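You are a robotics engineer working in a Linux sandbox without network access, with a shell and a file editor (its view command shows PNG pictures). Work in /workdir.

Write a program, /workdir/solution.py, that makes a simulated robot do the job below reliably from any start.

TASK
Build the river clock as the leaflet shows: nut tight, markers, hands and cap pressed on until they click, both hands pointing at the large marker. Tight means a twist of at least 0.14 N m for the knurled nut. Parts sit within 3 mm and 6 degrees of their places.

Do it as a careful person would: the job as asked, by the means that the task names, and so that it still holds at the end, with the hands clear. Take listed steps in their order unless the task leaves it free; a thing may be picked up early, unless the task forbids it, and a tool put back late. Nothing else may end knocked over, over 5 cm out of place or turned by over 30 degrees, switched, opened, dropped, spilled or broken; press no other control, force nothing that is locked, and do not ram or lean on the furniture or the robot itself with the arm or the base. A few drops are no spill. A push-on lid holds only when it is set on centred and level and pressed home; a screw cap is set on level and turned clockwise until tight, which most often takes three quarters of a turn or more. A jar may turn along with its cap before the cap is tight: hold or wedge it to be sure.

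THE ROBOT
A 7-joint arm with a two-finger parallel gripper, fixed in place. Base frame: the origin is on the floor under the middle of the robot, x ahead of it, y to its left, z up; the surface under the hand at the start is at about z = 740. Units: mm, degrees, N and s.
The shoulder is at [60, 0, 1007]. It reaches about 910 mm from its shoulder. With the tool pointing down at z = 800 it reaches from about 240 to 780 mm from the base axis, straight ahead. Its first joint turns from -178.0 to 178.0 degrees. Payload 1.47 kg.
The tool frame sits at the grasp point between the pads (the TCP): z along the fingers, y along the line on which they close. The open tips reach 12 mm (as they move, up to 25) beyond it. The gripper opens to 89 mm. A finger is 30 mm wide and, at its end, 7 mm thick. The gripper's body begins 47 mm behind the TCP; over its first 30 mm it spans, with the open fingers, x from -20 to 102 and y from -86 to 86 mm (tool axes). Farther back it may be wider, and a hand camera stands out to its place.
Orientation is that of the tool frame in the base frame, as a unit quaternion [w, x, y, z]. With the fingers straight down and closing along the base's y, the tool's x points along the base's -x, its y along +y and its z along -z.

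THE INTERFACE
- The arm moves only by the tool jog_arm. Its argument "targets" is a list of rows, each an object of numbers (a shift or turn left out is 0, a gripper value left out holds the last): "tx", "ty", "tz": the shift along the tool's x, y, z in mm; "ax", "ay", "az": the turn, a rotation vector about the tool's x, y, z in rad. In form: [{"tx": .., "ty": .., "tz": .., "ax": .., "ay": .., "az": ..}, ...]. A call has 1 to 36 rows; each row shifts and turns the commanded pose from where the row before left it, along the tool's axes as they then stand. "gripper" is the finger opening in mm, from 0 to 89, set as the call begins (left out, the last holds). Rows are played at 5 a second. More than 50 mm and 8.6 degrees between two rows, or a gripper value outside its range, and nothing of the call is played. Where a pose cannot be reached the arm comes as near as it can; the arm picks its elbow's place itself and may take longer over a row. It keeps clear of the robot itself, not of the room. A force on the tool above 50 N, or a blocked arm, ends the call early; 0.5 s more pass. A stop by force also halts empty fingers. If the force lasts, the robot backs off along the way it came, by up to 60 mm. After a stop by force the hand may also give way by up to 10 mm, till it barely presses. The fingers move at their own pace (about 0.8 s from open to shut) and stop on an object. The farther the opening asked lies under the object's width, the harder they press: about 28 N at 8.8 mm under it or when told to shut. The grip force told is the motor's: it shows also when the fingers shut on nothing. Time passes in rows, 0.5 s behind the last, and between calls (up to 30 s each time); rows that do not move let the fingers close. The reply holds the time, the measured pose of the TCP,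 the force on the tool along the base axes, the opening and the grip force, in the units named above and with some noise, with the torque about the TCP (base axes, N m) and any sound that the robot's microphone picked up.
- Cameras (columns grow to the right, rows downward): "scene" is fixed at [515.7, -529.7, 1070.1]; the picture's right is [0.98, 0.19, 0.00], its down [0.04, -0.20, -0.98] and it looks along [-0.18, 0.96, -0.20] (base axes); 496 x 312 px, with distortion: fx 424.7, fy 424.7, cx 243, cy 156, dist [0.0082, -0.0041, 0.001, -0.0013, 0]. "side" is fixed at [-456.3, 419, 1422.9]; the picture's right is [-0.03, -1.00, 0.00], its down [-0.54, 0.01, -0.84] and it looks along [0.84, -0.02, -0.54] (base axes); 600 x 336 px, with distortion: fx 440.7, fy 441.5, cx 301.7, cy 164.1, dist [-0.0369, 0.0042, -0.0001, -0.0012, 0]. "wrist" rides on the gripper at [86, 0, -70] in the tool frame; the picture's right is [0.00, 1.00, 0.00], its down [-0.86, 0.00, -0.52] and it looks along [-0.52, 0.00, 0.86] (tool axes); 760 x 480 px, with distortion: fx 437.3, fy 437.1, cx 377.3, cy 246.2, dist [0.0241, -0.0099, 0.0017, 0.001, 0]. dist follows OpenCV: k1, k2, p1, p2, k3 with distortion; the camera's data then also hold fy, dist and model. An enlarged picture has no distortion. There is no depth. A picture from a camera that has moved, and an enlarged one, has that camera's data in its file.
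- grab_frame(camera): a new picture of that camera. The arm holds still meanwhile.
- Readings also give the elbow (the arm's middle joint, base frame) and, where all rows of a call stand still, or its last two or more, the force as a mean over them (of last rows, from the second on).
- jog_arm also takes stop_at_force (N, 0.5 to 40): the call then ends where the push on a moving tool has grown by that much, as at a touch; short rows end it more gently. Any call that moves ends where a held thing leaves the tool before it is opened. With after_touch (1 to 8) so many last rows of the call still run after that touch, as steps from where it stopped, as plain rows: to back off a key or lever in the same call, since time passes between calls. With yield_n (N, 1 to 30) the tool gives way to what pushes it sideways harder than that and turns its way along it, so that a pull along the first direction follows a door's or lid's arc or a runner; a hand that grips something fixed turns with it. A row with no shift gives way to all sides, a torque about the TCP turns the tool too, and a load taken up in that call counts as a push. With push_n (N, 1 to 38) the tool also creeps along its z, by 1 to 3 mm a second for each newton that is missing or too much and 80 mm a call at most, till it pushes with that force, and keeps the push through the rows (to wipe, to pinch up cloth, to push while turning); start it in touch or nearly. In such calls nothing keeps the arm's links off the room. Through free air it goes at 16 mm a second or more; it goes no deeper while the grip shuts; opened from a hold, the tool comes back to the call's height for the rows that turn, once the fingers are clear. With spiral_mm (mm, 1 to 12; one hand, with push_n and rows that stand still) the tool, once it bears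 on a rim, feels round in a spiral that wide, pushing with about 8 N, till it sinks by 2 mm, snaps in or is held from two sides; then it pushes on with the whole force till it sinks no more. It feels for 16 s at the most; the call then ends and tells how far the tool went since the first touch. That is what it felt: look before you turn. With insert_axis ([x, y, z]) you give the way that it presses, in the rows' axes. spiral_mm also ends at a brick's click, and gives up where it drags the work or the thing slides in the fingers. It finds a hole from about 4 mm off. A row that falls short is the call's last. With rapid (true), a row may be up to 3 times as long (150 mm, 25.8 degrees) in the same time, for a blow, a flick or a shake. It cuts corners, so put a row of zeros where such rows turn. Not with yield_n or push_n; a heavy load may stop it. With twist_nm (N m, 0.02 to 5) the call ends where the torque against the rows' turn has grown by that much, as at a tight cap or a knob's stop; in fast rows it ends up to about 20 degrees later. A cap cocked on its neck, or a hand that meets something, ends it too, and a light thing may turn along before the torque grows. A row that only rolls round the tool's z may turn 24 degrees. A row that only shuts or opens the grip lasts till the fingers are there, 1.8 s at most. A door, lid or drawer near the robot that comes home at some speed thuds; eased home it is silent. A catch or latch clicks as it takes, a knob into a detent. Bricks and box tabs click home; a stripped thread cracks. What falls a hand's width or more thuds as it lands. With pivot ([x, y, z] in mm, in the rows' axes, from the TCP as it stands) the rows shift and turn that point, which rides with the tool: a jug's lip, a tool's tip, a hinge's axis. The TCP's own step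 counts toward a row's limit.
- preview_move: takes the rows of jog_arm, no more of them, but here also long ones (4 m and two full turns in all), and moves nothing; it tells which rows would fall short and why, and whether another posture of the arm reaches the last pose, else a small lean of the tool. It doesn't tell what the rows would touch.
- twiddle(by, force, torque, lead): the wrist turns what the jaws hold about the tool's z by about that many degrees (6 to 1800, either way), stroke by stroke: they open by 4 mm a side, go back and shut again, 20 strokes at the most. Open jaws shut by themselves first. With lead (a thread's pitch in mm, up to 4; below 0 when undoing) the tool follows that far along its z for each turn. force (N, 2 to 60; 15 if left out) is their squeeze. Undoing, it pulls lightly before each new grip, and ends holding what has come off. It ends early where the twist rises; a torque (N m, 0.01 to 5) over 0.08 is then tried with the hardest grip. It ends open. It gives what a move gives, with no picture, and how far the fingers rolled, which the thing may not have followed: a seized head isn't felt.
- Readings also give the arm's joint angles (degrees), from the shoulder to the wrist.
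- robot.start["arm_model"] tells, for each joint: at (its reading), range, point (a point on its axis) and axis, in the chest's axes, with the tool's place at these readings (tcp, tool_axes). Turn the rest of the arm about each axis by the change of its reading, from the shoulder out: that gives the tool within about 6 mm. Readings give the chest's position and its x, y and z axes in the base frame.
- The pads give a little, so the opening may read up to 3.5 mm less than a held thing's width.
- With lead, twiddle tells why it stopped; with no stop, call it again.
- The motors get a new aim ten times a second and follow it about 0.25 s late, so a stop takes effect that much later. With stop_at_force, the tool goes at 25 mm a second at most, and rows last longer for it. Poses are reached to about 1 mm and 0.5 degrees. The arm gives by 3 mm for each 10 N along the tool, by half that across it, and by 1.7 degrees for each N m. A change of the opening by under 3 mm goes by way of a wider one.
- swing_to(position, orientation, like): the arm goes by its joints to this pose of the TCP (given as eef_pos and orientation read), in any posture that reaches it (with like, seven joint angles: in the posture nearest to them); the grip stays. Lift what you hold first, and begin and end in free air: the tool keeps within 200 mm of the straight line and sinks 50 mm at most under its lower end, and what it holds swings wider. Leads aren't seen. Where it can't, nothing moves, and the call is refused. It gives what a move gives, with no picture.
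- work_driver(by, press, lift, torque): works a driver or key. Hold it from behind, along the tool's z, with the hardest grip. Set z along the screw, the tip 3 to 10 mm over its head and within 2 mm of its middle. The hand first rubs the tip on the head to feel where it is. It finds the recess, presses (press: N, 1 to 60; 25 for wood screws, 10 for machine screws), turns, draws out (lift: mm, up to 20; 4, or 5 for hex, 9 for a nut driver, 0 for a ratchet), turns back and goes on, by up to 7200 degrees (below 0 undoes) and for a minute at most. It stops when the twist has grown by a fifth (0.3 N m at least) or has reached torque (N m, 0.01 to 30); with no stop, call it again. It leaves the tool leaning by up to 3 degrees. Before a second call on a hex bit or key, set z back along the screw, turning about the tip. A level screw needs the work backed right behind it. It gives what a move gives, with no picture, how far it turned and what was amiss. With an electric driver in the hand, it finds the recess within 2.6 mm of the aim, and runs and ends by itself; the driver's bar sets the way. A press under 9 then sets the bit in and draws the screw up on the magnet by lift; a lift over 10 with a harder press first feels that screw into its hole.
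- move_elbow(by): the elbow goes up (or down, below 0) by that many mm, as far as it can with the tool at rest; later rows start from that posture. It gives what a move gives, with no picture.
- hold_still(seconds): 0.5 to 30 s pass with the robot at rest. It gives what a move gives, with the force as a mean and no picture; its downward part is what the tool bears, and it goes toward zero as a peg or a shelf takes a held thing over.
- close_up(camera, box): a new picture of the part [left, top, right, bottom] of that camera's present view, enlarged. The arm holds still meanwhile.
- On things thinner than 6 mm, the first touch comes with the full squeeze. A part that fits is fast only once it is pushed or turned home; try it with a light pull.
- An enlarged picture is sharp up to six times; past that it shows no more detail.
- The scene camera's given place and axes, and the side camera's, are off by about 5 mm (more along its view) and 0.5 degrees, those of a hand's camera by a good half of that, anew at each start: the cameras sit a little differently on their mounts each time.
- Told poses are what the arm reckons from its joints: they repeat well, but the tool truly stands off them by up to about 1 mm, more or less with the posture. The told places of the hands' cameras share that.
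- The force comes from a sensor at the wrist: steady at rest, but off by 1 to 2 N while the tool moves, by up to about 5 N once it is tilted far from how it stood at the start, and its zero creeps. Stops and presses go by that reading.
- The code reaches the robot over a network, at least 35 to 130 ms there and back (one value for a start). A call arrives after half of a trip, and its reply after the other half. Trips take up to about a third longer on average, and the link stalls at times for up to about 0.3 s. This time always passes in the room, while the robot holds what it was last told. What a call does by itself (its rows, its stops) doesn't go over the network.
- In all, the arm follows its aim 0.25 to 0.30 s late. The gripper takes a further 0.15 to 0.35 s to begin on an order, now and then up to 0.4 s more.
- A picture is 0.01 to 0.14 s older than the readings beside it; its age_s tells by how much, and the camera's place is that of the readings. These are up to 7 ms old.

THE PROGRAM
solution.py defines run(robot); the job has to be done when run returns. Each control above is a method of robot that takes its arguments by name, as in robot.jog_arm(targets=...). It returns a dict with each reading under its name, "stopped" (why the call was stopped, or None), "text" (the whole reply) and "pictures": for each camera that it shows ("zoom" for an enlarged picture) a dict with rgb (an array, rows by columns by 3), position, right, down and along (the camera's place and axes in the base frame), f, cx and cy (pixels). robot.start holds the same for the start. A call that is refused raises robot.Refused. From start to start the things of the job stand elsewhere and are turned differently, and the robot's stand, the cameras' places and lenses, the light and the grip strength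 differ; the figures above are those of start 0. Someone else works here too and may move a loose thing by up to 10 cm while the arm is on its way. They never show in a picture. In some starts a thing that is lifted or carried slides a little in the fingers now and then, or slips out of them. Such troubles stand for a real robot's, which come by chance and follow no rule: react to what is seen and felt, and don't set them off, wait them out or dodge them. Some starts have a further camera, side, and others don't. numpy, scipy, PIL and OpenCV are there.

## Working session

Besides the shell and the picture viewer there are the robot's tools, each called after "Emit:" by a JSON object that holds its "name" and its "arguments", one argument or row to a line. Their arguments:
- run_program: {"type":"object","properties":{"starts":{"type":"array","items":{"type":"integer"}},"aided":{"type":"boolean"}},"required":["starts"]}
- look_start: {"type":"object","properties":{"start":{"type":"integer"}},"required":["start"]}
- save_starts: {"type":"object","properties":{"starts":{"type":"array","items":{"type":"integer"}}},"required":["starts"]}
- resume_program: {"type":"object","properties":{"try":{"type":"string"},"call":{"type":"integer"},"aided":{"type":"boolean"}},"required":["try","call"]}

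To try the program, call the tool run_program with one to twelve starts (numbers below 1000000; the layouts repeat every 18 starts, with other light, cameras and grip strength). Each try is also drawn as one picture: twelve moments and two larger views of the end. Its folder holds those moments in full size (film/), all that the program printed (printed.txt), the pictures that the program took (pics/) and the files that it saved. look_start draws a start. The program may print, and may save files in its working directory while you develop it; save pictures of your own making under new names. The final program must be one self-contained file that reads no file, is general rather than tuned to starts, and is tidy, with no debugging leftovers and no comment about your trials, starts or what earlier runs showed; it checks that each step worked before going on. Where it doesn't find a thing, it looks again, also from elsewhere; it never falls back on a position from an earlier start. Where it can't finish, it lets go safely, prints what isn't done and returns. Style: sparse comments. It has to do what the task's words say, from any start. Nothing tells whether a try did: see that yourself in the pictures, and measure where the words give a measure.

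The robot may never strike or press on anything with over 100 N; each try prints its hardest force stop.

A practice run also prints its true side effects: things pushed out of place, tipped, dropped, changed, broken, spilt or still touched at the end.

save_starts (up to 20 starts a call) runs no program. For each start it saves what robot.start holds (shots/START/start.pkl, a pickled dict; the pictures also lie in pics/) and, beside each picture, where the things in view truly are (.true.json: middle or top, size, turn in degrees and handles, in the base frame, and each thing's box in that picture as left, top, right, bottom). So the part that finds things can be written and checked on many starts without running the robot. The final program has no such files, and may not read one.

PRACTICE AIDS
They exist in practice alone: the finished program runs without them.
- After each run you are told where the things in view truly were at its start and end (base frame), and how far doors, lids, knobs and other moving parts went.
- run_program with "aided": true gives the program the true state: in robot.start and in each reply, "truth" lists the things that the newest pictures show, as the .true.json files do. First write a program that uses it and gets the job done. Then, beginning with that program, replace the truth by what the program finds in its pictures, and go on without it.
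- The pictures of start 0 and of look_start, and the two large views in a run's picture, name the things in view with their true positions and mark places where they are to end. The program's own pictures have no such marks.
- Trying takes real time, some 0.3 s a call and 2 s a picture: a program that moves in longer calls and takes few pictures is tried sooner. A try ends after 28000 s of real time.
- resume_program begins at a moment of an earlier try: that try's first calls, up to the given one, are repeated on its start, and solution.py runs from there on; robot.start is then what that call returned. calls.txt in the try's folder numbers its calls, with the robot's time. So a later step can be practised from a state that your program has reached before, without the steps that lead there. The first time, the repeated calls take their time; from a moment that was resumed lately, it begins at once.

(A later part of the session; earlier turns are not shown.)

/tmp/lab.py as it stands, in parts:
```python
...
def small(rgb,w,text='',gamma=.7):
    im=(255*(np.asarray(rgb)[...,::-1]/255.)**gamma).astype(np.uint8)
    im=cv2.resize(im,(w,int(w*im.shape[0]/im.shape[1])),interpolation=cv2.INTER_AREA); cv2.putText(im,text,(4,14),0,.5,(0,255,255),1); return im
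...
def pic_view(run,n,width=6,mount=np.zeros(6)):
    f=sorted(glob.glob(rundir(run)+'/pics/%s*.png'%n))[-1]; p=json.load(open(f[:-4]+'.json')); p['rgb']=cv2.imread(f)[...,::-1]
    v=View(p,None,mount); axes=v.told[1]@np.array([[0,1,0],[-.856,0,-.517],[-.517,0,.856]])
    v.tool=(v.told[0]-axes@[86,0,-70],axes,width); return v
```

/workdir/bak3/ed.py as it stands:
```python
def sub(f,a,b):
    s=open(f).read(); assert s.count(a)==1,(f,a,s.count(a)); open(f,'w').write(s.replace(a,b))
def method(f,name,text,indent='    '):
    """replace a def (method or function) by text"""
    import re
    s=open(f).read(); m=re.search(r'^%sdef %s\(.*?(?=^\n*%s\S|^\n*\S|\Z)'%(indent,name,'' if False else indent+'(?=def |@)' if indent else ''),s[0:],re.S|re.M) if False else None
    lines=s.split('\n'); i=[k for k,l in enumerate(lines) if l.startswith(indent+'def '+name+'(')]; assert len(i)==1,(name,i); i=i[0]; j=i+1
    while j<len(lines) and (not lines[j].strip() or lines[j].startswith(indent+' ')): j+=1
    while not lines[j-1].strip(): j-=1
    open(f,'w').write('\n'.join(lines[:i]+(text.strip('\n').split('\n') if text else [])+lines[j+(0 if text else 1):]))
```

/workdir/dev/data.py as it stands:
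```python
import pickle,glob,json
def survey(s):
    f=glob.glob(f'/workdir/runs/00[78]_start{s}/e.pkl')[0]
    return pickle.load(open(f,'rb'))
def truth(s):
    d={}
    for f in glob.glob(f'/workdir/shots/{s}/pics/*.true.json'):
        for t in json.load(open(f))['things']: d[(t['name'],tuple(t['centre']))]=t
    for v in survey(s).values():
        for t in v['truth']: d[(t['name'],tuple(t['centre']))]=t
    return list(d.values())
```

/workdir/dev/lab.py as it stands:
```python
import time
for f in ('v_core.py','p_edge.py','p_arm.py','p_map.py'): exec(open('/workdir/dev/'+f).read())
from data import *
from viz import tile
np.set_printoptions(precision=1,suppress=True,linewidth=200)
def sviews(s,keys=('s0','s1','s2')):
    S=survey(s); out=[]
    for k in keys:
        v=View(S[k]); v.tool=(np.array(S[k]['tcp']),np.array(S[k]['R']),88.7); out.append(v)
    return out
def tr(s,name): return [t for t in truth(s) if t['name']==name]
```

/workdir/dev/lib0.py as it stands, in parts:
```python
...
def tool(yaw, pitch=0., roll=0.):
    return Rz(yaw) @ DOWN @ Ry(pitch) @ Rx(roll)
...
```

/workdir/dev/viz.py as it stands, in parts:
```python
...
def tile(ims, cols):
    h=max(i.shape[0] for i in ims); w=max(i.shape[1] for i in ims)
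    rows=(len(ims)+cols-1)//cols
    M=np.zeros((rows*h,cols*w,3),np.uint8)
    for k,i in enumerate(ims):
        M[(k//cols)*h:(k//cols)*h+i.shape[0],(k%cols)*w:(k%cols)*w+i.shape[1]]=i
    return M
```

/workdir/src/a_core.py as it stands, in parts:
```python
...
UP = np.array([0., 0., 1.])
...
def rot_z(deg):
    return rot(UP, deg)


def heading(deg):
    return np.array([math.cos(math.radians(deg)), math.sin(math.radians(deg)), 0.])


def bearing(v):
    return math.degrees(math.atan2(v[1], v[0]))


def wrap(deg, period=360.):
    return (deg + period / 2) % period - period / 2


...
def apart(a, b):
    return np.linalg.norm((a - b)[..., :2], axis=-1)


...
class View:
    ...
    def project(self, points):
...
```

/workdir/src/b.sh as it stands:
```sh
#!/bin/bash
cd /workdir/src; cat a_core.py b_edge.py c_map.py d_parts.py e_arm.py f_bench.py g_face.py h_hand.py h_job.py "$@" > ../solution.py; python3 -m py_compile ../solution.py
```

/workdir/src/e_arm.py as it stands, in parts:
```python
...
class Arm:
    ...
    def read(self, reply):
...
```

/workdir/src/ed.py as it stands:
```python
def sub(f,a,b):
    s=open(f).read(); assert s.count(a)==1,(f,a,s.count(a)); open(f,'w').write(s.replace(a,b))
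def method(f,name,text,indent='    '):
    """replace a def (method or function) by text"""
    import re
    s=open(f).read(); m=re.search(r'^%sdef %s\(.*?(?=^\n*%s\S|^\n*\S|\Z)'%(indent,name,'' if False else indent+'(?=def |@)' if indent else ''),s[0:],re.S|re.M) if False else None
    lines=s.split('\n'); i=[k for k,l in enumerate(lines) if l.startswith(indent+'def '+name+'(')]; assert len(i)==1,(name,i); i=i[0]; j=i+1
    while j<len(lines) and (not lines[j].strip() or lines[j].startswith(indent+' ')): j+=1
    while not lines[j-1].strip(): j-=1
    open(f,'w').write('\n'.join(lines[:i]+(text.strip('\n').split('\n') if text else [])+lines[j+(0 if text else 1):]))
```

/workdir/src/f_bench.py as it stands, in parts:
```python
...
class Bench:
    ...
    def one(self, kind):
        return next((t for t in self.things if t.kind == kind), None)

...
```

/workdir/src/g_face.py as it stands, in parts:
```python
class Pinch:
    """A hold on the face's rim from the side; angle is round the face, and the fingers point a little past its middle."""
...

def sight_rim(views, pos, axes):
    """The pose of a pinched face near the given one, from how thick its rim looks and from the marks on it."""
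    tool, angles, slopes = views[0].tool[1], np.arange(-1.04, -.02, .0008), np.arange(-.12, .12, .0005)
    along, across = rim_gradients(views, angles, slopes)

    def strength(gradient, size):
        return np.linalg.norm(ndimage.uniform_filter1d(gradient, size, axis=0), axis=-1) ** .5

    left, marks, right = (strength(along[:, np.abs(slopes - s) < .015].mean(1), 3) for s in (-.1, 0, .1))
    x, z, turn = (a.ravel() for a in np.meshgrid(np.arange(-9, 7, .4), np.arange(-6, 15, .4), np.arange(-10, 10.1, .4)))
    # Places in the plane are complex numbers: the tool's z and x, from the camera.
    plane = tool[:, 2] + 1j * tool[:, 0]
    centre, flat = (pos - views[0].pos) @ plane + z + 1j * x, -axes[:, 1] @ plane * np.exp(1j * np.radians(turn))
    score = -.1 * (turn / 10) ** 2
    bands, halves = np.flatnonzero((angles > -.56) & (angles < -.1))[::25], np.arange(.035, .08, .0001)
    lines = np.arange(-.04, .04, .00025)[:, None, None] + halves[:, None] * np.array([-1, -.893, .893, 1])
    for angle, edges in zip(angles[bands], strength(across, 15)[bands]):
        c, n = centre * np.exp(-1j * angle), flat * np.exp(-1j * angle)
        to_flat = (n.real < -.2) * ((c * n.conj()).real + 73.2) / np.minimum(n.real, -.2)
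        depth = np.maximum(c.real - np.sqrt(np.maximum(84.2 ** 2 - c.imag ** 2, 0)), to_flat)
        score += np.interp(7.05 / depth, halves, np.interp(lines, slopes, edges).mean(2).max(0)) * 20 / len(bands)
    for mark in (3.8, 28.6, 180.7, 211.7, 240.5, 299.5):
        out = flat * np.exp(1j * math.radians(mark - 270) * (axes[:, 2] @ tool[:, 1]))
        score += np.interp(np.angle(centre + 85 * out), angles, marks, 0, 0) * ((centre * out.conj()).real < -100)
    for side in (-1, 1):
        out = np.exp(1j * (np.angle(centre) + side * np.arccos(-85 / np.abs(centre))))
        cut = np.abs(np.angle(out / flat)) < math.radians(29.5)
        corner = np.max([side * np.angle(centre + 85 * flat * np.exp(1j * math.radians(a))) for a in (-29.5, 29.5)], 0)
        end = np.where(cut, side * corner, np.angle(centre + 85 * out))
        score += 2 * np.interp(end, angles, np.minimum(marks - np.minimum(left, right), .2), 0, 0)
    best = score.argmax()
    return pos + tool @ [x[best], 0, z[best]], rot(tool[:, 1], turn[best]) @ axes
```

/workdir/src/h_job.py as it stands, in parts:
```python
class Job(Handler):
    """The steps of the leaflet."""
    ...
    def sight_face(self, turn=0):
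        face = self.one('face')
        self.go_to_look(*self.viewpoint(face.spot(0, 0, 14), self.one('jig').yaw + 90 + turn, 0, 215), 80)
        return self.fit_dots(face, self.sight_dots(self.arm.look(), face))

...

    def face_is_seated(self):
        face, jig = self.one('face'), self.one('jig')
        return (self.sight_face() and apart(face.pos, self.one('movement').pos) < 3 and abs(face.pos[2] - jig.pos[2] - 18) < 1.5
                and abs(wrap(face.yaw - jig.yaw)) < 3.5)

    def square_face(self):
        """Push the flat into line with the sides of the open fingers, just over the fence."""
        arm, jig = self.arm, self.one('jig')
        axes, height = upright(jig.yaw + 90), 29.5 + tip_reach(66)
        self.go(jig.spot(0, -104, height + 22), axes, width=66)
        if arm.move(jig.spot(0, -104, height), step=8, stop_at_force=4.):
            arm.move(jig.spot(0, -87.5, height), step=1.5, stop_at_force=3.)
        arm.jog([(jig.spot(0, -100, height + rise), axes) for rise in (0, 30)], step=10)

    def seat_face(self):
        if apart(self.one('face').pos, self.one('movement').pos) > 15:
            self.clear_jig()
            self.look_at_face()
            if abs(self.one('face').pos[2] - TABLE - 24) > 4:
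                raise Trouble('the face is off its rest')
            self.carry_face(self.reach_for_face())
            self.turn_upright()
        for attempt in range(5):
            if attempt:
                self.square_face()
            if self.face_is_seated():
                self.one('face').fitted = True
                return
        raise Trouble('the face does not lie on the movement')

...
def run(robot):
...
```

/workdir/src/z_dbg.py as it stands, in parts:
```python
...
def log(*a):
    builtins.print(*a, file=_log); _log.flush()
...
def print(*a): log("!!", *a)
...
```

```bash
cd /workdir; grep -n "held face\|^\* face\|^!!\|square_face<.*TOUCH\|thread_face" runs/049_start179/log.txt | head -44 | sed 's/ T .*w / w /; s/ j .*//' | cut -c1-150; for s in 174 180 184; do echo; grep -B5 "fingers missed" runs/049_start$s/log.txt | sed 's/ T .*w / w /; s/ j .*//' | cut -c1-150; done
```

```text
11:* face True 194.69,518.35,763.99 -18.31 [8, 8, 8, 8] TRUE-est -0.4,0.4,0.0 yaw -18.0 tilt 0 mount 1.209,0.190,-0.740,-0.002,0.223,-0.030
49:* face True 194.67,518.15,764.24 -18.30 [8] TRUE-est -0.4,0.6,-0.2 yaw -18.0 tilt 0
55:* face True 193.94,517.98,763.63 -18.45 [8] TRUE-est 0.4,0.8,0.4 yaw -18.0 tilt 0
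63: #56 109 thread_face<carry_face 277.1,445.0,835.8 y155.0,-89.9 d -0.7,-0.1,1.0 F 0.0,1.9,-2.1 w 14.1 28
64:* held face 175 -1 offset -1.0,0.0,2.0 yaw -38.7 TRUE-est 0.3,-0.3,-2.7 yaw -45.0 tilt 1 shaft 0.1,0.4,0.0 ray 1.0,-0.3,0.0
65: #61 112 thread_face<carry_face 283.3,453.5,834.9 y-180.0,-90.0 d 0.3,0.0,0.1 F -0.1,2.0,-1.6 w 14.1 28
66: #62 114 feel<thread_face 284.6,451.9,815.4 y-141.3,30.2 d 0.1,0.1,-0.0 F -0.4,1.6,-2.3 w 14.1 28
67: #63 116 grip<thread_face 284.9,451.7,815.7 y-140.9,32.4 d 0.4,-0.1,0.3 F 0.1,1.5,-1.0 w 23.1 0
68: #64 118 thread_face<carry_face 262.7,484.6,818.7 y-147.2,-2.9 d 0.4,-0.5,0.3 F 0.3,1.6,0.1 w 22.8 0
69: #65 120 thread_face<carry_face 258.4,489.8,910.5 y-146.9,-2.1 d -0.6,-0.3,0.1 F 0.2,1.7,0.0 w 22.8 0
74:* face False 342.59,385.44,769.82 -52.45 [8] TRUE-est 0.0,1.3,-1.8 yaw -53.0 tilt 3
77: #73 134 square_face<seat_face 280.4,321.8,800.2 y44.8,-0.4 d -1.0,-1.7,-0.6 F 0.4,-1.1,-0.1 w 12: TOUCH
80:* face False 343.59,387.44,769.82 -52.45 [8] TRUE-est 0.1,0.2,-1.8 yaw -52.0 tilt 2
83: #79 144 square_face<seat_face 279.9,321.4,800.5 y45.0,0.2 d -1.5,-2.1,-0.3 F 0.4,-1.3,-0.4 w 12: TOUCH
86:* face False 343.59,387.44,769.82 -50.95 [8] TRUE-est 0.1,0.2,-1.8 yaw -52.0 tilt 2
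89: #85 154 square_face<seat_face 280.0,321.5,800.4 y45.0,0.3 d -1.4,-2.0,-0.4 F 0.6,-1.0,-0.5 w 12: TOUCH
92:* face False 343.59,387.44,769.82 -50.95 [8] TRUE-est 0.1,0.2,-1.8 yaw -52.0 tilt 2
95: #91 164 square_face<seat_face 280.0,321.6,800.5 y45.0,-0.2 d -1.4,-1.9,-0.3 F 0.6,-1.4,-0.5 w 12: TOUCH
98:* face False 343.59,387.44,769.82 -50.95 [8] TRUE-est 0.1,0.2,-1.8 yaw -52.0 tilt 2
99:!! face: the face does not lie on the movement
122:* face False 342.76,386.95,764.00 -52.80 [6] TRUE-est 0.9,0.7,4.0 yaw -52.0 tilt 2
125: #107 196 square_face<seat_face 279.9,321.2,800.2 y45.0,-0.0 d -1.5,-2.3,-0.6 F 0.3,-1.0,-0.5 w 12: TOUCH
128:* face False 330.76,393.95,764.00 -64.80 [4] TRUE-est 13.0,-6.4,4.0 yaw -51.0 tilt 2
131: #113 206 square_face<seat_face 279.4,321.7,799.7 y45.1,-0.0 d -2.0,-1.8,-1.1 F 0.5,-1.1,-0.4 w 12: TOUCH
134:* face False 330.76,393.95,764.00 -64.80 [] TRUE-est 13.0,-6.4,4.0 yaw -51.0 tilt 2
137: #119 216 square_face<seat_face 279.9,321.3,799.8 y45.0,0.0 d -1.5,-2.2,-1.0 F 0.0,-0.9,-0.5 w 12: TOUCH
140:* face False 330.76,393.95,764.00 -64.80 [] TRUE-est 12.1,-6.6,6.0 yaw -49.0 tilt 0
143: #125 226 square_face<seat_face 280.3,322.2,800.9 y44.9,-0.1 d -1.1,-1.3,0.1 F 0.0,-0.3,-0.3 w 12: TOUCH
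146:* face False 340.76,384.95,764.00 -70.80 [4] TRUE-est 2.2,2.3,6.0 yaw -47.0 tilt 0
147:!! face: the face does not lie on the movement
173:* face True 343.22,387.45,770.09 -46.83 [8] TRUE-est -0.2,-0.2,-0.1 yaw -47.0 tilt 0
301:* face True 343.45,386.17,769.98 -47.49 [8] TRUE-est -0.5,0.2,0.0 yaw -48.0 tilt 0
303:* face True 343.30,386.20,770.17 -47.49 [8] TRUE-est -0.4,0.1,-0.2 yaw -48.0 tilt 0
324:* face True 343.38,385.80,770.02 -47.48 [8] TRUE-est -0.5,0.5,-0.0 yaw -48.0 tilt 0
351:* face True 342.57,386.02,770.13 -46.85 [8] TRUE-est -0.6,0.2,-0.1 yaw -47.0 tilt 0
375:* face True 343.06,386.24,770.10 -47.05 [8] TRUE-est -0.1,0.0,-0.1 yaw -47.0 tilt 0
396:* face True 343.22,386.11,770.12 -47.37 [8] TRUE-est -0.2,0.1,-0.1 yaw -47.0 tilt 0
421:* face True 343.46,386.01,770.07 -47.27 [8] TRUE-est -0.5,-0.8,-0.1 yaw -47.0 tilt 0
473:!! The clock is built.

 #209 361 go<go_to_look 578.6,151.8,820.5 y16.3,-0.1 d -0.1,-0.4,0.3 F 0.2,0.1,-0.0 w 39.5 0
* locate True small marker 578.7,153.5,741.0 0.0 axis 0.0,0.0,1.0 TRUE-est -0.7,-0.5,-1.0 yaw -155.0 tilt 0
 #211 364 go<take 578.9,153.9,788.3 y16.4,-0.1 d 0.2,0.4,0.4 F 0.3,0.2,-0.2 w 24.4 0
 #212 365 feel<take 578.2,153.5,774.9 y16.4,-0.1 d -0.5,0.0,-0.7 F 0.2,0.2,0.0 w 24.4 0
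 #213 367 grip<take 578.2,153.4,774.9 y16.4,-0.1 d -0.5,-0.1,-0.7 F 0.3,0.1,-0.1 w 0.0 23
!! marker at 3: the fingers missed the small marker

 #233 392 go<go_to_look 332.4,327.1,820.2 y50.2,0.0 d 0.0,0.2,-0.3 F -0.7,0.2,0.3 w 40.0 0
* locate True small marker 332.3,327.4,740.3 0.0 axis 0.0,0.0,1.0 TRUE-est -1.3,-0.4,-0.3 yaw -6.0 tilt 0
 #235 396 go<take 332.1,327.1,787.4 y50.2,-0.2 d -0.2,-0.3,0.2 F -0.2,0.4,-0.2 w 24.9 0
 #236 397 feel<take 332.4,328.0,775.0 y50.2,-0.2 d 0.1,0.6,0.1 F -0.3,0.2,0.4 w 24.9 0
 #237 398 grip<take 332.3,327.9,774.8 y50.2,-0.2 d -0.0,0.5,-0.1 F -0.5,0.1,0.4 w 0.0 22
!! marker at 3: the fingers missed the small marker

 #47 107 go<go_to_look 436.8,285.5,866.9 y38.8,-0.2 d 0.7,-0.4,-0.1 F -0.3,-0.4,0.3 w 68.8 0
* locate True movement 423.2,274.1,738.7 38.0 axis 0.0,0.0,1.0 TRUE-est -1.2,-0.1,1.3 yaw -52.0 tilt 0
 #49 113 go<take 422.7,274.3,825.2 y38.1,0.1 d -0.5,0.2,-0.2 F -0.1,-0.3,0.2 w 68.8 0
 #50 116 feel<take 423.4,274.1,768.6 y38.0,0.0 d 0.2,0.0,-0.4 F -0.4,-0.2,0.2 w 68.8 0
 #51 118 grip<take 423.6,274.6,768.9 y38.1,0.3 d 0.4,0.5,-0.1 F -0.2,-0.3,0.2 w 0.0 21
!! movement: the fingers missed the movement
```

```bash
cd /workdir; grep -H "held face" runs/0{29,33,34,35,42,43,44,46,47,48,49}_*/log.txt | sed 's/runs.//; s/_start/ /; s/.log.txt:\* held face//; s/offset//; s/TRUE-est//; s/tilt.*//' | awk '{printf "%s/%s:%s,%s est%+.1f true%+.0f | ", $1,$2,$3,$4,$7+45,$10+45; if (NR%4==0) print ""}'; ls runs/049_start179/pics | sed -n 14,24p
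```

```text
029/108:240,-1 est+1.0 true+1 | 029/109:195,1 est-0.6 true-1 | 029/118:240,-1 est+0.3 true+0 | 029/119:240,-1 est-0.4 true+1 | 
029/124:240,-1 est+1.0 true+1 | 029/23:240,-1 est+0.5 true+1 | 033/15:235,-1 est+0.6 true+1 | 033/9:235,-1 est+1.0 true+1 | 
034/110:240,-1 est+0.9 true+1 | 034/115:165,-1 est-0.1 true+0 | 034/116:335,-1 est-1.5 true+0 | 034/119:240,-1 est+0.6 true+1 | 
034/121:185,1 est-0.1 true+0 | 034/124:240,-1 est+1.0 true+1 | 034/21:280,1 est-1.0 true-1 | 035/124:240,-1 est+0.6 true+1 | 
035/148:240,-1 est+1.0 true+0 | 035/17:240,-1 est+0.6 true+1 | 035/5:240,-1 est+0.2 true+0 | 042/108:240,-1 est-0.5 true+1 | 
042/124:240,-1 est+0.3 true+0 | 043/1:195,1 est-1.0 true-1 | 043/11:240,-1 est+0.9 true+1 | 044/163:195,1 est-1.3 true-1 | 
044/166:240,-1 est+0.6 true+1 | 044/170:335,-1 est-0.9 true+0 | 044/171:235,-1 est+1.0 true+1 | 044/176:240,-1 est+0.6 true+1 | 
044/177:235,-1 est+1.4 true+1 | 046/171:235,-1 est+2.0 true+2 | 047/176:240,-1 est-0.3 true+0 | 048/164:240,-1 est+0.7 true+1 | 
048/165:280,1 est-1.1 true-1 | 048/167:240,-1 est+1.9 true+0 | 048/168:330,-1 est+4.7 true+0 | 048/169:165,-1 est-0.2 true+0 | 
048/172:240,-1 est+2.7 true+0 | 049/173:240,-1 est+1.3 true+1 | 049/174:170,-1 est-1.0 true+0 | 049/175:185,1 est-0.1 true-1 | 
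049/179:175,-1 est+6.3 true+0 | 049/180:240,-1 est+1.9 true+1 | 049/181:195,1 est+0.9 true+1 | 049/184:240,-1 est+1.8 true+1 | 
049/188:335,-1 est-0.5 true+0 | 049/189:235,-1 est-0.3 true+1 | 049/195:235,-1 est+1.2 true+1 | 009_wrist.png
012_wrist.json
012_wrist.png
015_wrist.json
015_wrist.png
017_wrist.json
017_wrist.png
020_wrist.json
020_wrist.png
022_wrist.json
022_wrist.png
```

```bash
cd /workdir/src; cat > t28.py <<'EOF'
from lab import *
import re
def case(run):
    L=open(run+'/log.txt').read().split('\n'); i=[k for k,l in enumerate(L) if 'held face' in l][0]
    n=int(re.search(r'#(\d+)',L[i-1]).group(1)); ang,side=map(int,L[i].split()[3:5])
    mount=np.array(eval(re.search(r'mount (\S+)','\n'.join(L)).group(1)))
    name=run.split('/')[-1]; files=sorted(glob.glob(run+'/pics/*.png')); ns=[f.split('/')[-1][:3] for f in files]
    first=[k for k,m in enumerate(ns) if int(m)>n][0]
    V=[pic_view(name,m,14,mount) for m in ns[first:first+4]]
    for v in V[1:]: v.tool=V[0].tool
    tp,ta,_=V[0].tool; p=Pinch(ang,side); axes=ta@p.hold[1].T
    m=re.search(r'offset (\S+) yaw (\S+) TRUE-est (\S+) yaw (\S+)',L[i])
    return V,tp-axes@p.hold[0],axes,ang,side,float(m.group(4)),np.array(eval(m.group(1))),np.array(eval(m.group(3))),float(m.group(2))
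if __name__=='__main__':
    ims=[]
    for r in ('049_start179','048_start168','048_start172'):
        V,pos,axes,ang,side,ty,*_=case('/workdir/runs/'+r); p,a=sight_rim(V,pos,axes); print(r,ang,bearing(a[:,0]),bearing(axes[:,0]),ty)
        im=V[0].rgb.astype(np.uint8).copy()
        for (P,A,c) in ((pos,axes,(0,255,0)),(p,a,(255,0,0))):
            for mk in (3.8, 28.6, 180.7, 211.7, 240.5, 299.5):
                u=V[0].project(P+A@(85*heading(mk)+[0,0,7])); 
                if (A@heading(mk))@(V[0].pos-P)>85: cv2.circle(im,(int(u[0]+(40 if c[0] else 55)),int(u[1])),3,c,-1)
        ims.append(small(im[:,230:530],400,r,.6))
    cv2.imwrite('/workdir/m1.png',tile(ims,3))
EOF
python3 t28.py
```

```text
049_start179 175 -6.491017104044205 -17.672008282552746 -45.0
048_start168 330 -42.3142801691471 -51.11799384313189 -45.0
048_start172 240 -63.06425699186505 -63.79750825006658 -45.0
```

View /workdir/m1.png

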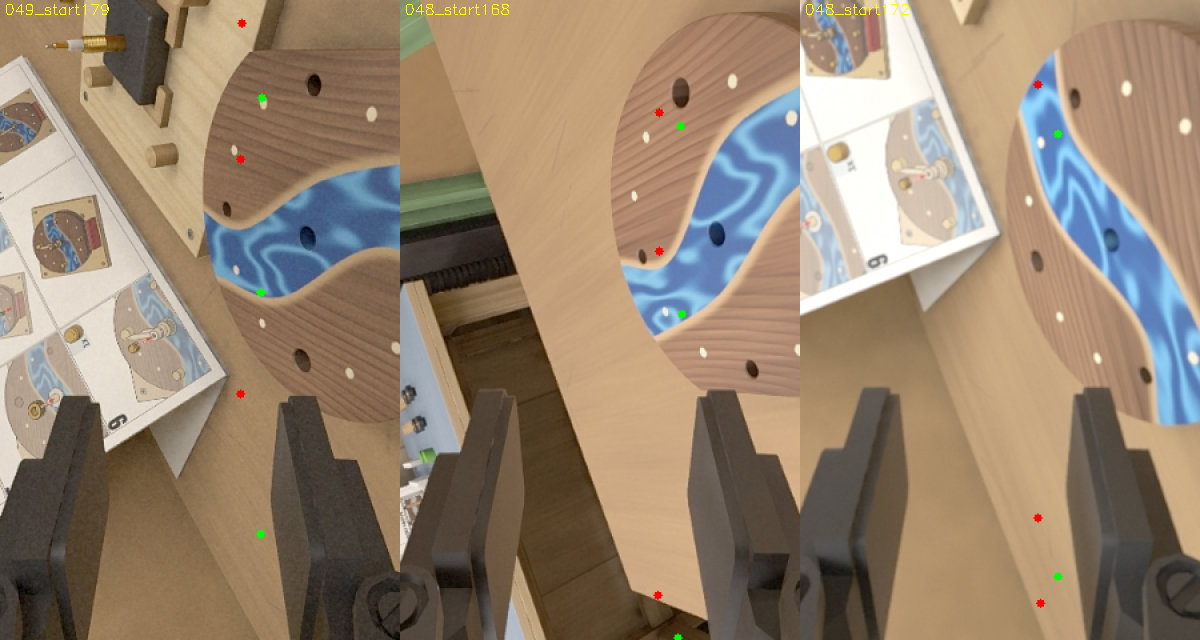

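```bash
cd /workdir/src; python3 - <<'EOF'
from ed import *
sub('t28.py',"first=[k for k,m in enumerate(ns) if int(m)>n][0]","first=[k for k in range(len(ns)-3) if 'wrist' in files[k] and all('zoom' in f for f in files[k+1:k+4]) and int(ns[k+3])-int(ns[k])==3][0]")
EOF
python3 t28.py
```

```text
Traceback (most recent call last):
  File "/workdir/src/t28.py", line 17, in <module>
    V,pos,axes,ang,side,ty,*_=case('/workdir/runs/'+r); p,a=sight_rim(V,pos,axes); print(r,ang,bearing(a[:,0]),bearing(axes[:,0]),ty)
                              ~~~~^^^^^^^^^^^^^^^^^^^^
  File "/workdir/src/t28.py", line 8, in case
    first=[k for k in range(len(ns)-3) if 'wrist' in files[k] and all('zoom' in f for f in files[k+1:k+4]) and int(ns[k+3])-int(ns[k])==3][0]
          ~~~~~~~~~~~~~~~~~~~~~~~~~~~~~~~~~~~~~~~~~~~~~~~~~~~~~~~~~~~~~~~~~~~~~~~~~~~~~~~~~~~~~~~~~~~~~~~~~~~~~~~~~~~~~~~~~~~~~~~~~~~~~~~~^^^
IndexError: list index out of range
```

View /workdir/m1.png

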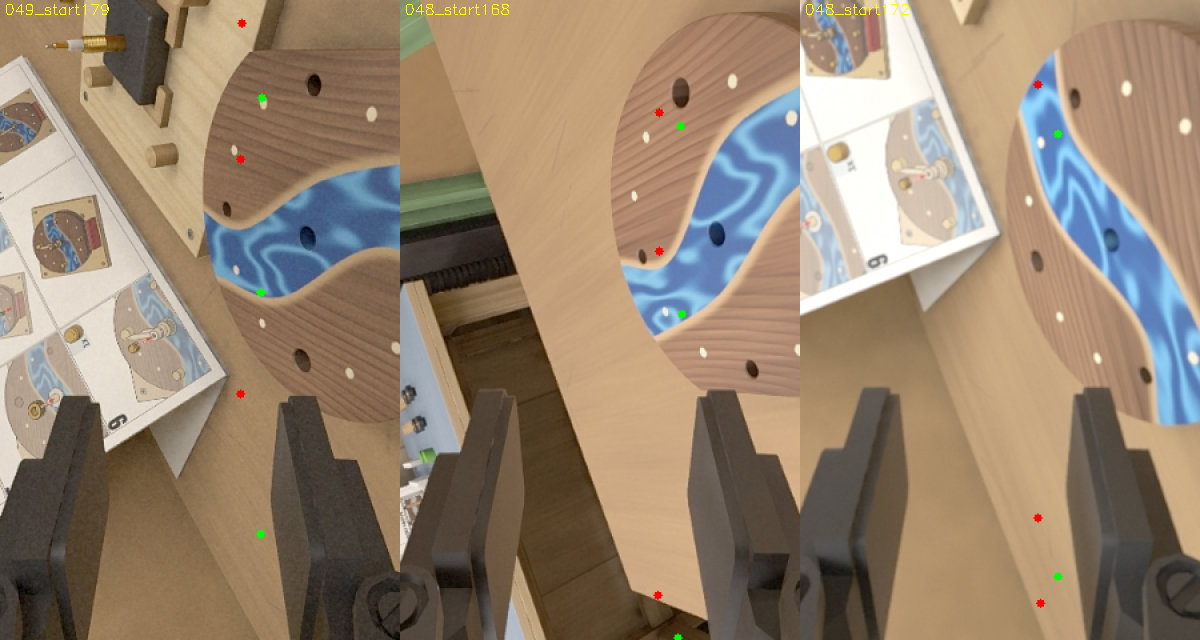

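```bash
cd /workdir; ls runs/049_start179/pics | grep png | sed -n 12,34p | tr '\n' ' '; ls runs/049_start179/pics | wc -l; sed -n 55,64p runs/049_start179/calls.txt | cut -c1-100; grep -l "sight_rim" src/t*.py src/x*.py
```

```text
022_wrist.png 025_zoom.png 027_zoom.png 030_zoom.png 032_zoom.png 038_zoom.png 041_zoom.png 049_zoom.png 051_zoom.png 054_wrist.png 060_wrist.png 071_wrist.png 073_zoom.png 074_zoom.png 075_zoom.png 087_wrist.png 094_wrist.png 101_wrist.png 108_wrist.png 115_wrist.png 120_wrist.png 122_wrist.png 124_wrist.png 236
55 105.5 s jog_arm
56 108.7 s jog_arm
57 108.8 s grab_frame
58 108.9 s close_up
59 109.0 s close_up
60 109.0 s close_up
61 111.6 s jog_arm
62 114.0 s jog_arm
63 115.5 s jog_arm
64 118.3 s jog_arm
src/t18.py
src/t28.py
src/x2.py
```

```bash
cd /workdir/src; sed -i 's/int(ns\[k+3\])-int(ns\[k\])==3/int(ns[k+3])-int(ns[k+1])==2/' t28.py; python3 t28.py
```

```text
049_start179 175 -38.76354224580771 -45.16354336009723 -45.0
048_start168 330 -39.861468186648665 -45.06146977891361 -45.0
048_start172 240 -42.27329159023433 -45.07326248373726 -45.0
```

View /workdir/m1.png

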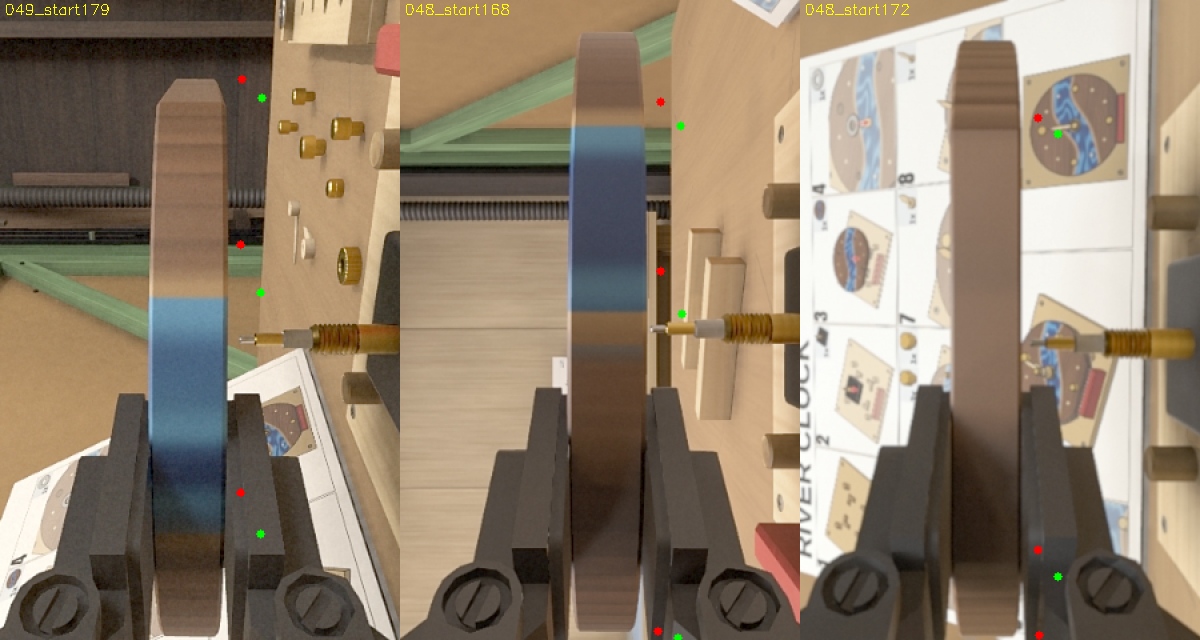

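```bash
cd /workdir/src; cat > t29.py <<'EOF'
from t28 import *
import os
src=open('g_face.py').read(); body=src[src.index('def sight_rim'):]
def variant(*subs):
    s=body
    for a,b in subs: assert a in s,a; s=s.replace(a,b)
    g=dict(globals()); exec(s,g); return g['sight_rim']
old="""    for mark in (3.8, 28.6, 180.7, 211.7, 240.5, 299.5):
        out = flat * np.exp(1j * math.radians(mark - 270) * (axes[:, 2] @ tool[:, 1]))
        score += np.interp(np.angle(centre + 85 * out), angles, marks, 0, 0) * ((centre * out.conj()).real < -100)
"""
new="""    shores = SH * strength(along[:, np.abs(slopes) < .015].mean(1) @ [[-1], [0], [1]], 9)
    for mark, seen in ((3.8, shores), (28.6, shores), (180.7, shores), (211.7, shores), (240.5, np.minimum(marks,CAP)), (299.5, np.minimum(marks,CAP))):
        out = flat * np.exp(1j * math.radians(mark - 270) * (axes[:, 2] @ tool[:, 1]))
        score += np.interp(np.angle(centre + 85 * out), angles, seen, 0, 0) * ((centre * out.conj()).real < -100)
"""
def v(sh,cap,pr): return variant((old,new.replace('SH',str(sh)).replace('CAP',str(cap))),('-.1 * (turn / 10) ** 2','-%s * (turn / 10) ** 2'%pr))
VAR={'old':variant(),'p1':variant(('-.1 * (turn / 10) ** 2','-1 * (turn / 10) ** 2')),'s2':v(2,9,.1),'s2p.5':v(2,9,.5),'s1.5p1':v(1.5,9,1),'s2cp.5':v(2,.12,.5)}
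E={k:[] for k in VAR}; names=[]
for run in sorted(glob.glob('/workdir/runs/0*')):
    if run.split('/')[-1][:3] not in ('029','033','034','035','042','043','044','046','047','048','049'): continue
    try: V,pos,axes,ang,side,ty,off,d,ey=case(run)
    except Exception as e: continue
    ta=V[0].tool[1]; true=None
    for k,f in VAR.items():
        p,a=f(V,pos,axes)
        if true is None: true=p+d
        E[k].append([*((p-true)*[1,1,0]@ta)[[0,2]],bearing(a[:,0])-ty])
    names.append(run[14:]+':%d'%ang)
for k,e in E.items():
    e=np.array(e); print(k,len(e),'rms',np.sqrt((e**2).mean(0)).round(2).tolist(),'max',np.abs(e).max(0).round(1).tolist(),[(names[i],e[i].round(1).tolist()) for i in np.flatnonzero((np.abs(e)>[2,3,1.9]).any(1))])
EOF
time python3 t29.py
```

```text
old 45 rms [0.97, 1.16, 1.47] max [3.3, 3.2, 6.2] [('029_start119:240', [2.3, 1.9, 1.2]), ('034_start119:240', [2.1, 1.2, -1.3]), ('035_start124:240', [0.8, -3.1, -0.0]), ('035_start148:240', [-2.4, -0.1, 1.1]), ('042_start124:240', [0.2, -3.2, 0.3]), ('048_start167:240', [3.3, 1.1, 1.7]), ('048_start168:330', [0.1, -0.9, 5.1]), ('048_start169:165', [0.4, -0.5, 2.8]), ('048_start172:240', [-0.6, 0.5, 2.7]), ('049_start179:175', [0.0, -0.4, 6.2])]
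p1 45 rms [1.04, 1.3, 0.63] max [3.5, 4.3, 1.7] [('029_start119:240', [3.5, 4.3, -1.6]), ('034_start119:240', [2.1, 1.2, -1.3]), ('035_start124:240', [0.8, -3.1, -0.0]), ('035_start148:240', [-2.4, -0.1, 1.1]), ('042_start124:240', [0.2, -3.2, 0.3]), ('048_start167:240', [3.3, 1.1, 1.7])]
s2 45 rms [0.85, 1.16, 0.57] max [2.4, 3.2, 1.3] [('029_start119:240', [2.3, 1.9, 1.2]), ('034_start119:240', [2.1, 1.2, -1.3]), ('035_start124:240', [0.8, -3.1, -0.0]), ('035_start148:240', [-2.4, -0.1, 1.1]), ('042_start124:240', [0.2, -3.2, 0.3])]
s2p.5 45 rms [0.93, 1.3, 0.59] max [3.5, 4.3, 1.6] [('029_start119:240', [3.5, 4.3, -1.6]), ('034_start119:240', [2.1, 1.2, -1.3]), ('035_start124:240', [0.8, -3.1, -0.0]), ('035_start148:240', [-2.4, -0.1, 1.1]), ('042_start124:240', [0.2, -3.2, 0.3])]
s1.5p1 45 rms [0.93, 1.32, 0.59] max [3.5, 4.3, 1.6] [('029_start119:240', [3.5, 4.3, -1.6]), ('034_start119:240', [2.1, 1.2, -1.3]), ('035_start124:240', [0.8, -3.1, -0.0]), ('035_start148:240', [-2.4, -0.1, 1.1]), ('042_start124:240', [0.2, -3.2, 0.3])]
s2cp.5 45 rms [1.56, 1.38, 0.85] max [5.8, 4.3, 2.7] [('029_start118:240', [5.8, 3.2, 1.2]), ('029_start119:240', [3.5, 4.3, -1.6]), ('034_start110:240', [5.2, 2.1, 1.1]), ('034_start119:240', [2.1, 0.8, -0.5]), ('035_start148:240', [-2.0, 0.7, 0.3]), ('035_start5:240', [0.3, -0.8, 2.6]), ('042_start124:240', [0.2, -3.2, 0.3]), ('048_start167:240', [3.3, 1.1, 1.7]), ('048_start172:240', [-0.6, 0.5, 2.7])]
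real	4m26.082s
user	4m21.738s
sys	0m7.973s
```

```bash
cd /workdir/src; cat > /tmp/e6.py <<'EOF'
import sys; sys.path.insert(0,'/workdir/src')
from ed import *
sub('g_face.py',"""    for mark in (3.8, 28.6, 180.7, 211.7, 240.5, 299.5):
""","""    shores = 2 * strength(along[:, np.abs(slopes) < .015].mean(1) @ [[-1], [0], [1]], 9)
    for mark, seen in ((3.8, shores), (28.6, shores), (180.7, shores), (211.7, shores), (240.5, marks), (299.5, marks)):
""")
sub('g_face.py',"angles, marks, 0, 0) * ((centre","angles, seen, 0, 0) * ((centre")
sub('g_face.py',"from how thick its rim looks and from the marks on it.","from how thick its rim looks, the river's shores and the flat's corners.")
sub('h_job.py',"step=1.5, stop_at_force=3.)","step=1.5, stop_at_force=8.)")
method('h_job.py','face_is_seated','''
    def face_is_seated(self):
        face, jig, place = self.one('face'), self.one('jig'), self.one('movement').pos + 18 * UP
        face.pos, face.axes = place, jig.axes
        return (self.sight_face() and apart(face.pos, place) < 3 and abs(face.pos[2] - place[2]) < 1.5
                and abs(wrap(face.yaw - jig.yaw)) < 3.5)
''')
sub('h_job.py',"if apart(self.one('face').pos, self.one('movement').pos) > 15:","if apart(self.one('face').pos, self.one('movement').pos) > 25:")
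EOF
python3 /tmp/e6.py; cat z_face.py; cat > z_mis.py <<'EOF'
_sight_rim = sight_rim
def sight_rim(views, pos, axes):
    p, a = _sight_rim(views, pos, axes)
    e = {0: 7, 1: -7, 2: 10, 3: -10}[int(abs(views[0].rgb[:50].mean()) * 1000) % 4]; log('* forced', e)
    return p, rot_z(e) @ a
_steps = Job.steps
Job.steps = lambda b: _steps(b)[:3]
EOF
./b.sh z_dbg.py z_mis.py; awk 'length>140 {print FILENAME": "FNR": "length}' [a-h]_*.py
```

```text
_steps = Job.steps
Job.steps = lambda self: _steps(self)[:2]
```

Emit:
{"name": "run_program", "arguments": {
  "starts": [179,168,167,181],
  "aided": true
}}

```text
start 179: the program ran to its end; ended at 205 s after 104 calls; force stops 0; side effects: none; picture: runs/050_start179/film.png
truly, at the start (base frame, mm): clock movement middle [303.0, 197.0, 774.0], turned -124.0 degrees; clock face middle [196.0, 524.0, 771.0], turned -18.0 degrees; washer middle [510.0, 70.0, 767.0], turned -135.0 degrees; large hour marker middle [522.0, 183.0, 748.0], turned -93.0 degrees; small hour marker middle [438.0, 232.0, 748.0], turned -31.0 degrees; small hour marker middle [608.0, 99.0, 748.0], turned 157.0 degrees; small hour marker middle [539.0, 125.0, 748.0], turned -178.0 degrees; knurled nut middle [474.0, 299.0, 744.0], turned -60.0 degrees; hour hand middle [591.0, 222.0, 744.0], turned -146.0 degrees; minute hand middle [641.0, 189.0, 744.0], turned -36.0 degrees; center cap middle [489.0, 238.0, 745.0], turned 29.0 degrees; drilled block middle [453.0, 127.0, 753.0], turned -45.0 degrees
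truly, at the end (base frame, mm): clock movement middle [343.0, 386.0, 786.0], turned -135.0 degrees; clock face middle [347.0, 390.0, 777.0], turned -42.0 degrees; washer middle [510.0, 70.0, 767.0], turned -135.0 degrees; large hour marker middle [522.0, 183.0, 748.0], turned -93.0 degrees; small hour marker middle [438.0, 232.0, 748.0], turned -31.0 degrees; small hour marker middle [608.0, 99.0, 748.0], turned 157.0 degrees; small hour marker middle [539.0, 125.0, 748.0], turned -178.0 degrees; knurled nut middle [474.0, 299.0, 744.0], turned -60.0 degrees; hour hand middle [591.0, 222.0, 744.0], turned -146.0 degrees; minute hand middle [641.0, 189.0, 744.0], turned -36.0 degrees; center cap middle [489.0, 238.0, 745.0], turned 29.0 degrees; leaflet middle [559.0, 522.0, 873.0], turned -48.0 degrees; drying rest middle [195.0, 518.0, 752.0], turned -30.0 degrees; drilled block middle [453.0, 127.0, 753.0], turned -45.0 degrees

start 168: the program ran to its end; ended at 260 s after 137 calls; force stops 0; side effects: none; picture: runs/050_start168/film.png
truly, at the start (base frame, mm): clock movement middle [532.0, 261.0, 774.0], turned 167.0 degrees; clock face middle [196.0, 541.0, 771.0], turned -55.0 degrees; washer middle [545.0, 35.0, 767.0], turned -135.0 degrees; large hour marker middle [374.0, 110.0, 748.0], turned 80.0 degrees; small hour marker middle [296.0, 236.0, 748.0], turned 80.0 degrees; small hour marker middle [545.0, 108.0, 748.0], turned 166.0 degrees; small hour marker middle [403.0, 38.0, 748.0], turned 25.0 degrees; knurled nut middle [463.0, 229.0, 744.0], turned -131.0 degrees; hour hand middle [592.0, 186.0, 744.0], turned -36.0 degrees; minute hand middle [628.0, 121.0, 744.0], turned -18.0 degrees; center cap middle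 [486.0, 173.0, 745.0], turned -70.0 degrees; drilled block middle [488.0, 92.0, 753.0], turned -45.0 degrees
truly, at the end (base frame, mm): clock movement middle [379.0, 350.0, 786.0], turned 135.0 degrees; clock face middle [384.0, 354.0, 777.0], turned -43.0 degrees; washer middle [545.0, 35.0, 767.0], turned -135.0 degrees; large hour marker middle [374.0, 110.0, 748.0], turned 80.0 degrees; small hour marker middle [296.0, 236.0, 748.0], turned 80.0 degrees; small hour marker middle [545.0, 108.0, 748.0], turned 166.0 degrees; small hour marker middle [403.0, 38.0, 748.0], turned 25.0 degrees; knurled nut middle [463.0, 229.0, 744.0], turned -131.0 degrees; hour hand middle [592.0, 186.0, 744.0], turned -36.0 degrees; minute hand middle [628.0, 121.0, 744.0], turned -18.0 degrees; center cap middle [486.0, 173.0, 745.0], turned -70.0 degrees; leaflet middle [608.0, 436.0, 873.0], turned -51.0 degrees; drying rest middle [192.0, 538.0, 752.0], turned -67.0 degrees; drilled block middle [488.0, 92.0, 753.0], turned -45.0 degrees

start 167: the program ran to its end; ended at 211 s after 119 calls; force stops 0; side effects: none; picture: runs/050_start167/film.png
truly, at the start (base frame, mm): clock movement middle [533.0, 342.0, 774.0], turned -87.0 degrees; clock face middle [169.0, 555.0, 771.0], turned -71.0 degrees; washer middle [545.0, 105.0, 767.0], turned -135.0 degrees; large hour marker middle [412.0, 265.0, 748.0], turned -46.0 degrees; small hour marker middle [339.0, 160.0, 748.0], turned -45.0 degrees; small hour marker middle [491.0, 39.0, 748.0], turned -63.0 degrees; small hour marker middle [379.0, 143.0, 748.0], turned -68.0 degrees; knurled nut middle [359.0, 221.0, 744.0], turned 28.0 degrees; hour hand middle [575.0, 287.0, 744.0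], turned -53.0 degrees; minute hand middle [684.0, 237.0, 744.0], turned -14.0 degrees; center cap middle [491.0, 272.0, 745.0], turned -123.0 degrees; leaflet middle [562.0, 540.0, 873.0], turned -45.0 degrees; drilled block middle [488.0, 163.0, 753.0], turned -45.0 degrees; drying rest middle [164.0, 553.0, 752.0], turned -83.0 degrees
truly, at the end (base frame, mm): clock movement middle [379.0, 421.0, 786.0], turned 45.0 degrees; clock face middle [383.0, 425.0, 777.0], turned -42.0 degrees; washer middle [545.0, 105.0, 767.0], turned -135.0 degrees; large hour marker middle [412.0, 265.0, 748.0], turned -46.0 degrees; small hour marker middle [339.0, 160.0, 748.0], turned -45.0 degrees; small hour marker middle [491.0, 39.0, 748.0], turned -63.0 degrees; small hour marker middle [379.0, 143.0, 748.0], turned -68.0 degrees; knurled nut middle [359.0, 221.0, 744.0], turned 28.0 degrees; hour hand middle [575.0, 287.0, 744.0], turned -53.0 degrees; minute hand middle [684.0, 237.0, 744.0], turned -14.0 degrees; center cap middle [491.0, 272.0, 745.0], turned -123.0 degrees; leaflet middle [562.0, 540.0, 873.0], turned -45.0 degrees; drying rest middle [164.0, 553.0, 752.0], turned -83.0 degrees; drilled block middle [488.0, 163.0, 753.0], turned -45.0 degrees

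start 181: the program ran to its end; ended at 485 s after 270 calls; force stops 0; side effects: none; picture: runs/050_start181/film.png
truly, at the start (base frame, mm): clock movement middle [621.0, -61.0, 774.0], turned 46.0 degrees; clock face middle [178.0, 497.0, 771.0], turned -39.0 degrees; washer middle [548.0, 34.0, 767.0], turned -138.0 degrees; large hour marker middle [340.0, 119.0, 748.0], turned 1.0 degrees; small hour marker middle [307.0, 195.0, 748.0], turned -53.0 degrees; small hour marker middle [447.0, 9.0, 748.0], turned 76.0 degrees; small hour marker middle [523.0, 62.0, 758.0], turned -138.0 degrees; knurled nut middle [488.0, 205.0, 744.0], turned 0.0 degrees; hour hand middle [549.0, 147.0, 744.0], turned -84.0 degrees; minute hand middle [699.0, 263.0, 744.0], turned -48.0 degrees; center cap middle [578.0, 225.0, 745.0], turned 81.0 degrees; drying rest middle [174.0, 493.0, 752.0], turned -51.0 degrees; leaflet middle [582.0, 502.0, 873.0], turned -42.0 degrees; drilled block middle [494.0, 94.0, 753.0], turned -48.0 degrees
truly, at the end (base frame, mm): clock movement middle [380.0, 351.0, 787.0], turned 45.0 degrees; clock face middle [384.0, 355.0, 779.0], turned -39.0 degrees; washer middle [548.0, 34.0, 767.0], turned -138.0 degrees; large hour marker middle [340.0, 119.0, 748.0], turned 1.0 degrees; small hour marker middle [307.0, 195.0, 748.0], turned -53.0 degrees; small hour marker middle [447.0, 9.0, 748.0], turned 76.0 degrees; small hour marker middle [523.0, 62.0, 758.0], turned -138.0 degrees; knurled nut middle [488.0, 205.0, 744.0], turned 0.0 degrees; hour hand middle [549.0, 147.0, 744.0], turned -84.0 degrees; minute hand middle [699.0, 263.0, 744.0], turned -48.0 degrees; center cap middle [578.0, 225.0,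 745.0], turned 81.0 degrees; leaflet middle [582.0, 502.0, 873.0], turned -42.0 degrees; drying rest middle [174.0, 493.0, 752.0], turned -51.0 degrees; drilled block middle [494.0, 94.0, 753.0], turned -48.0 degrees
```

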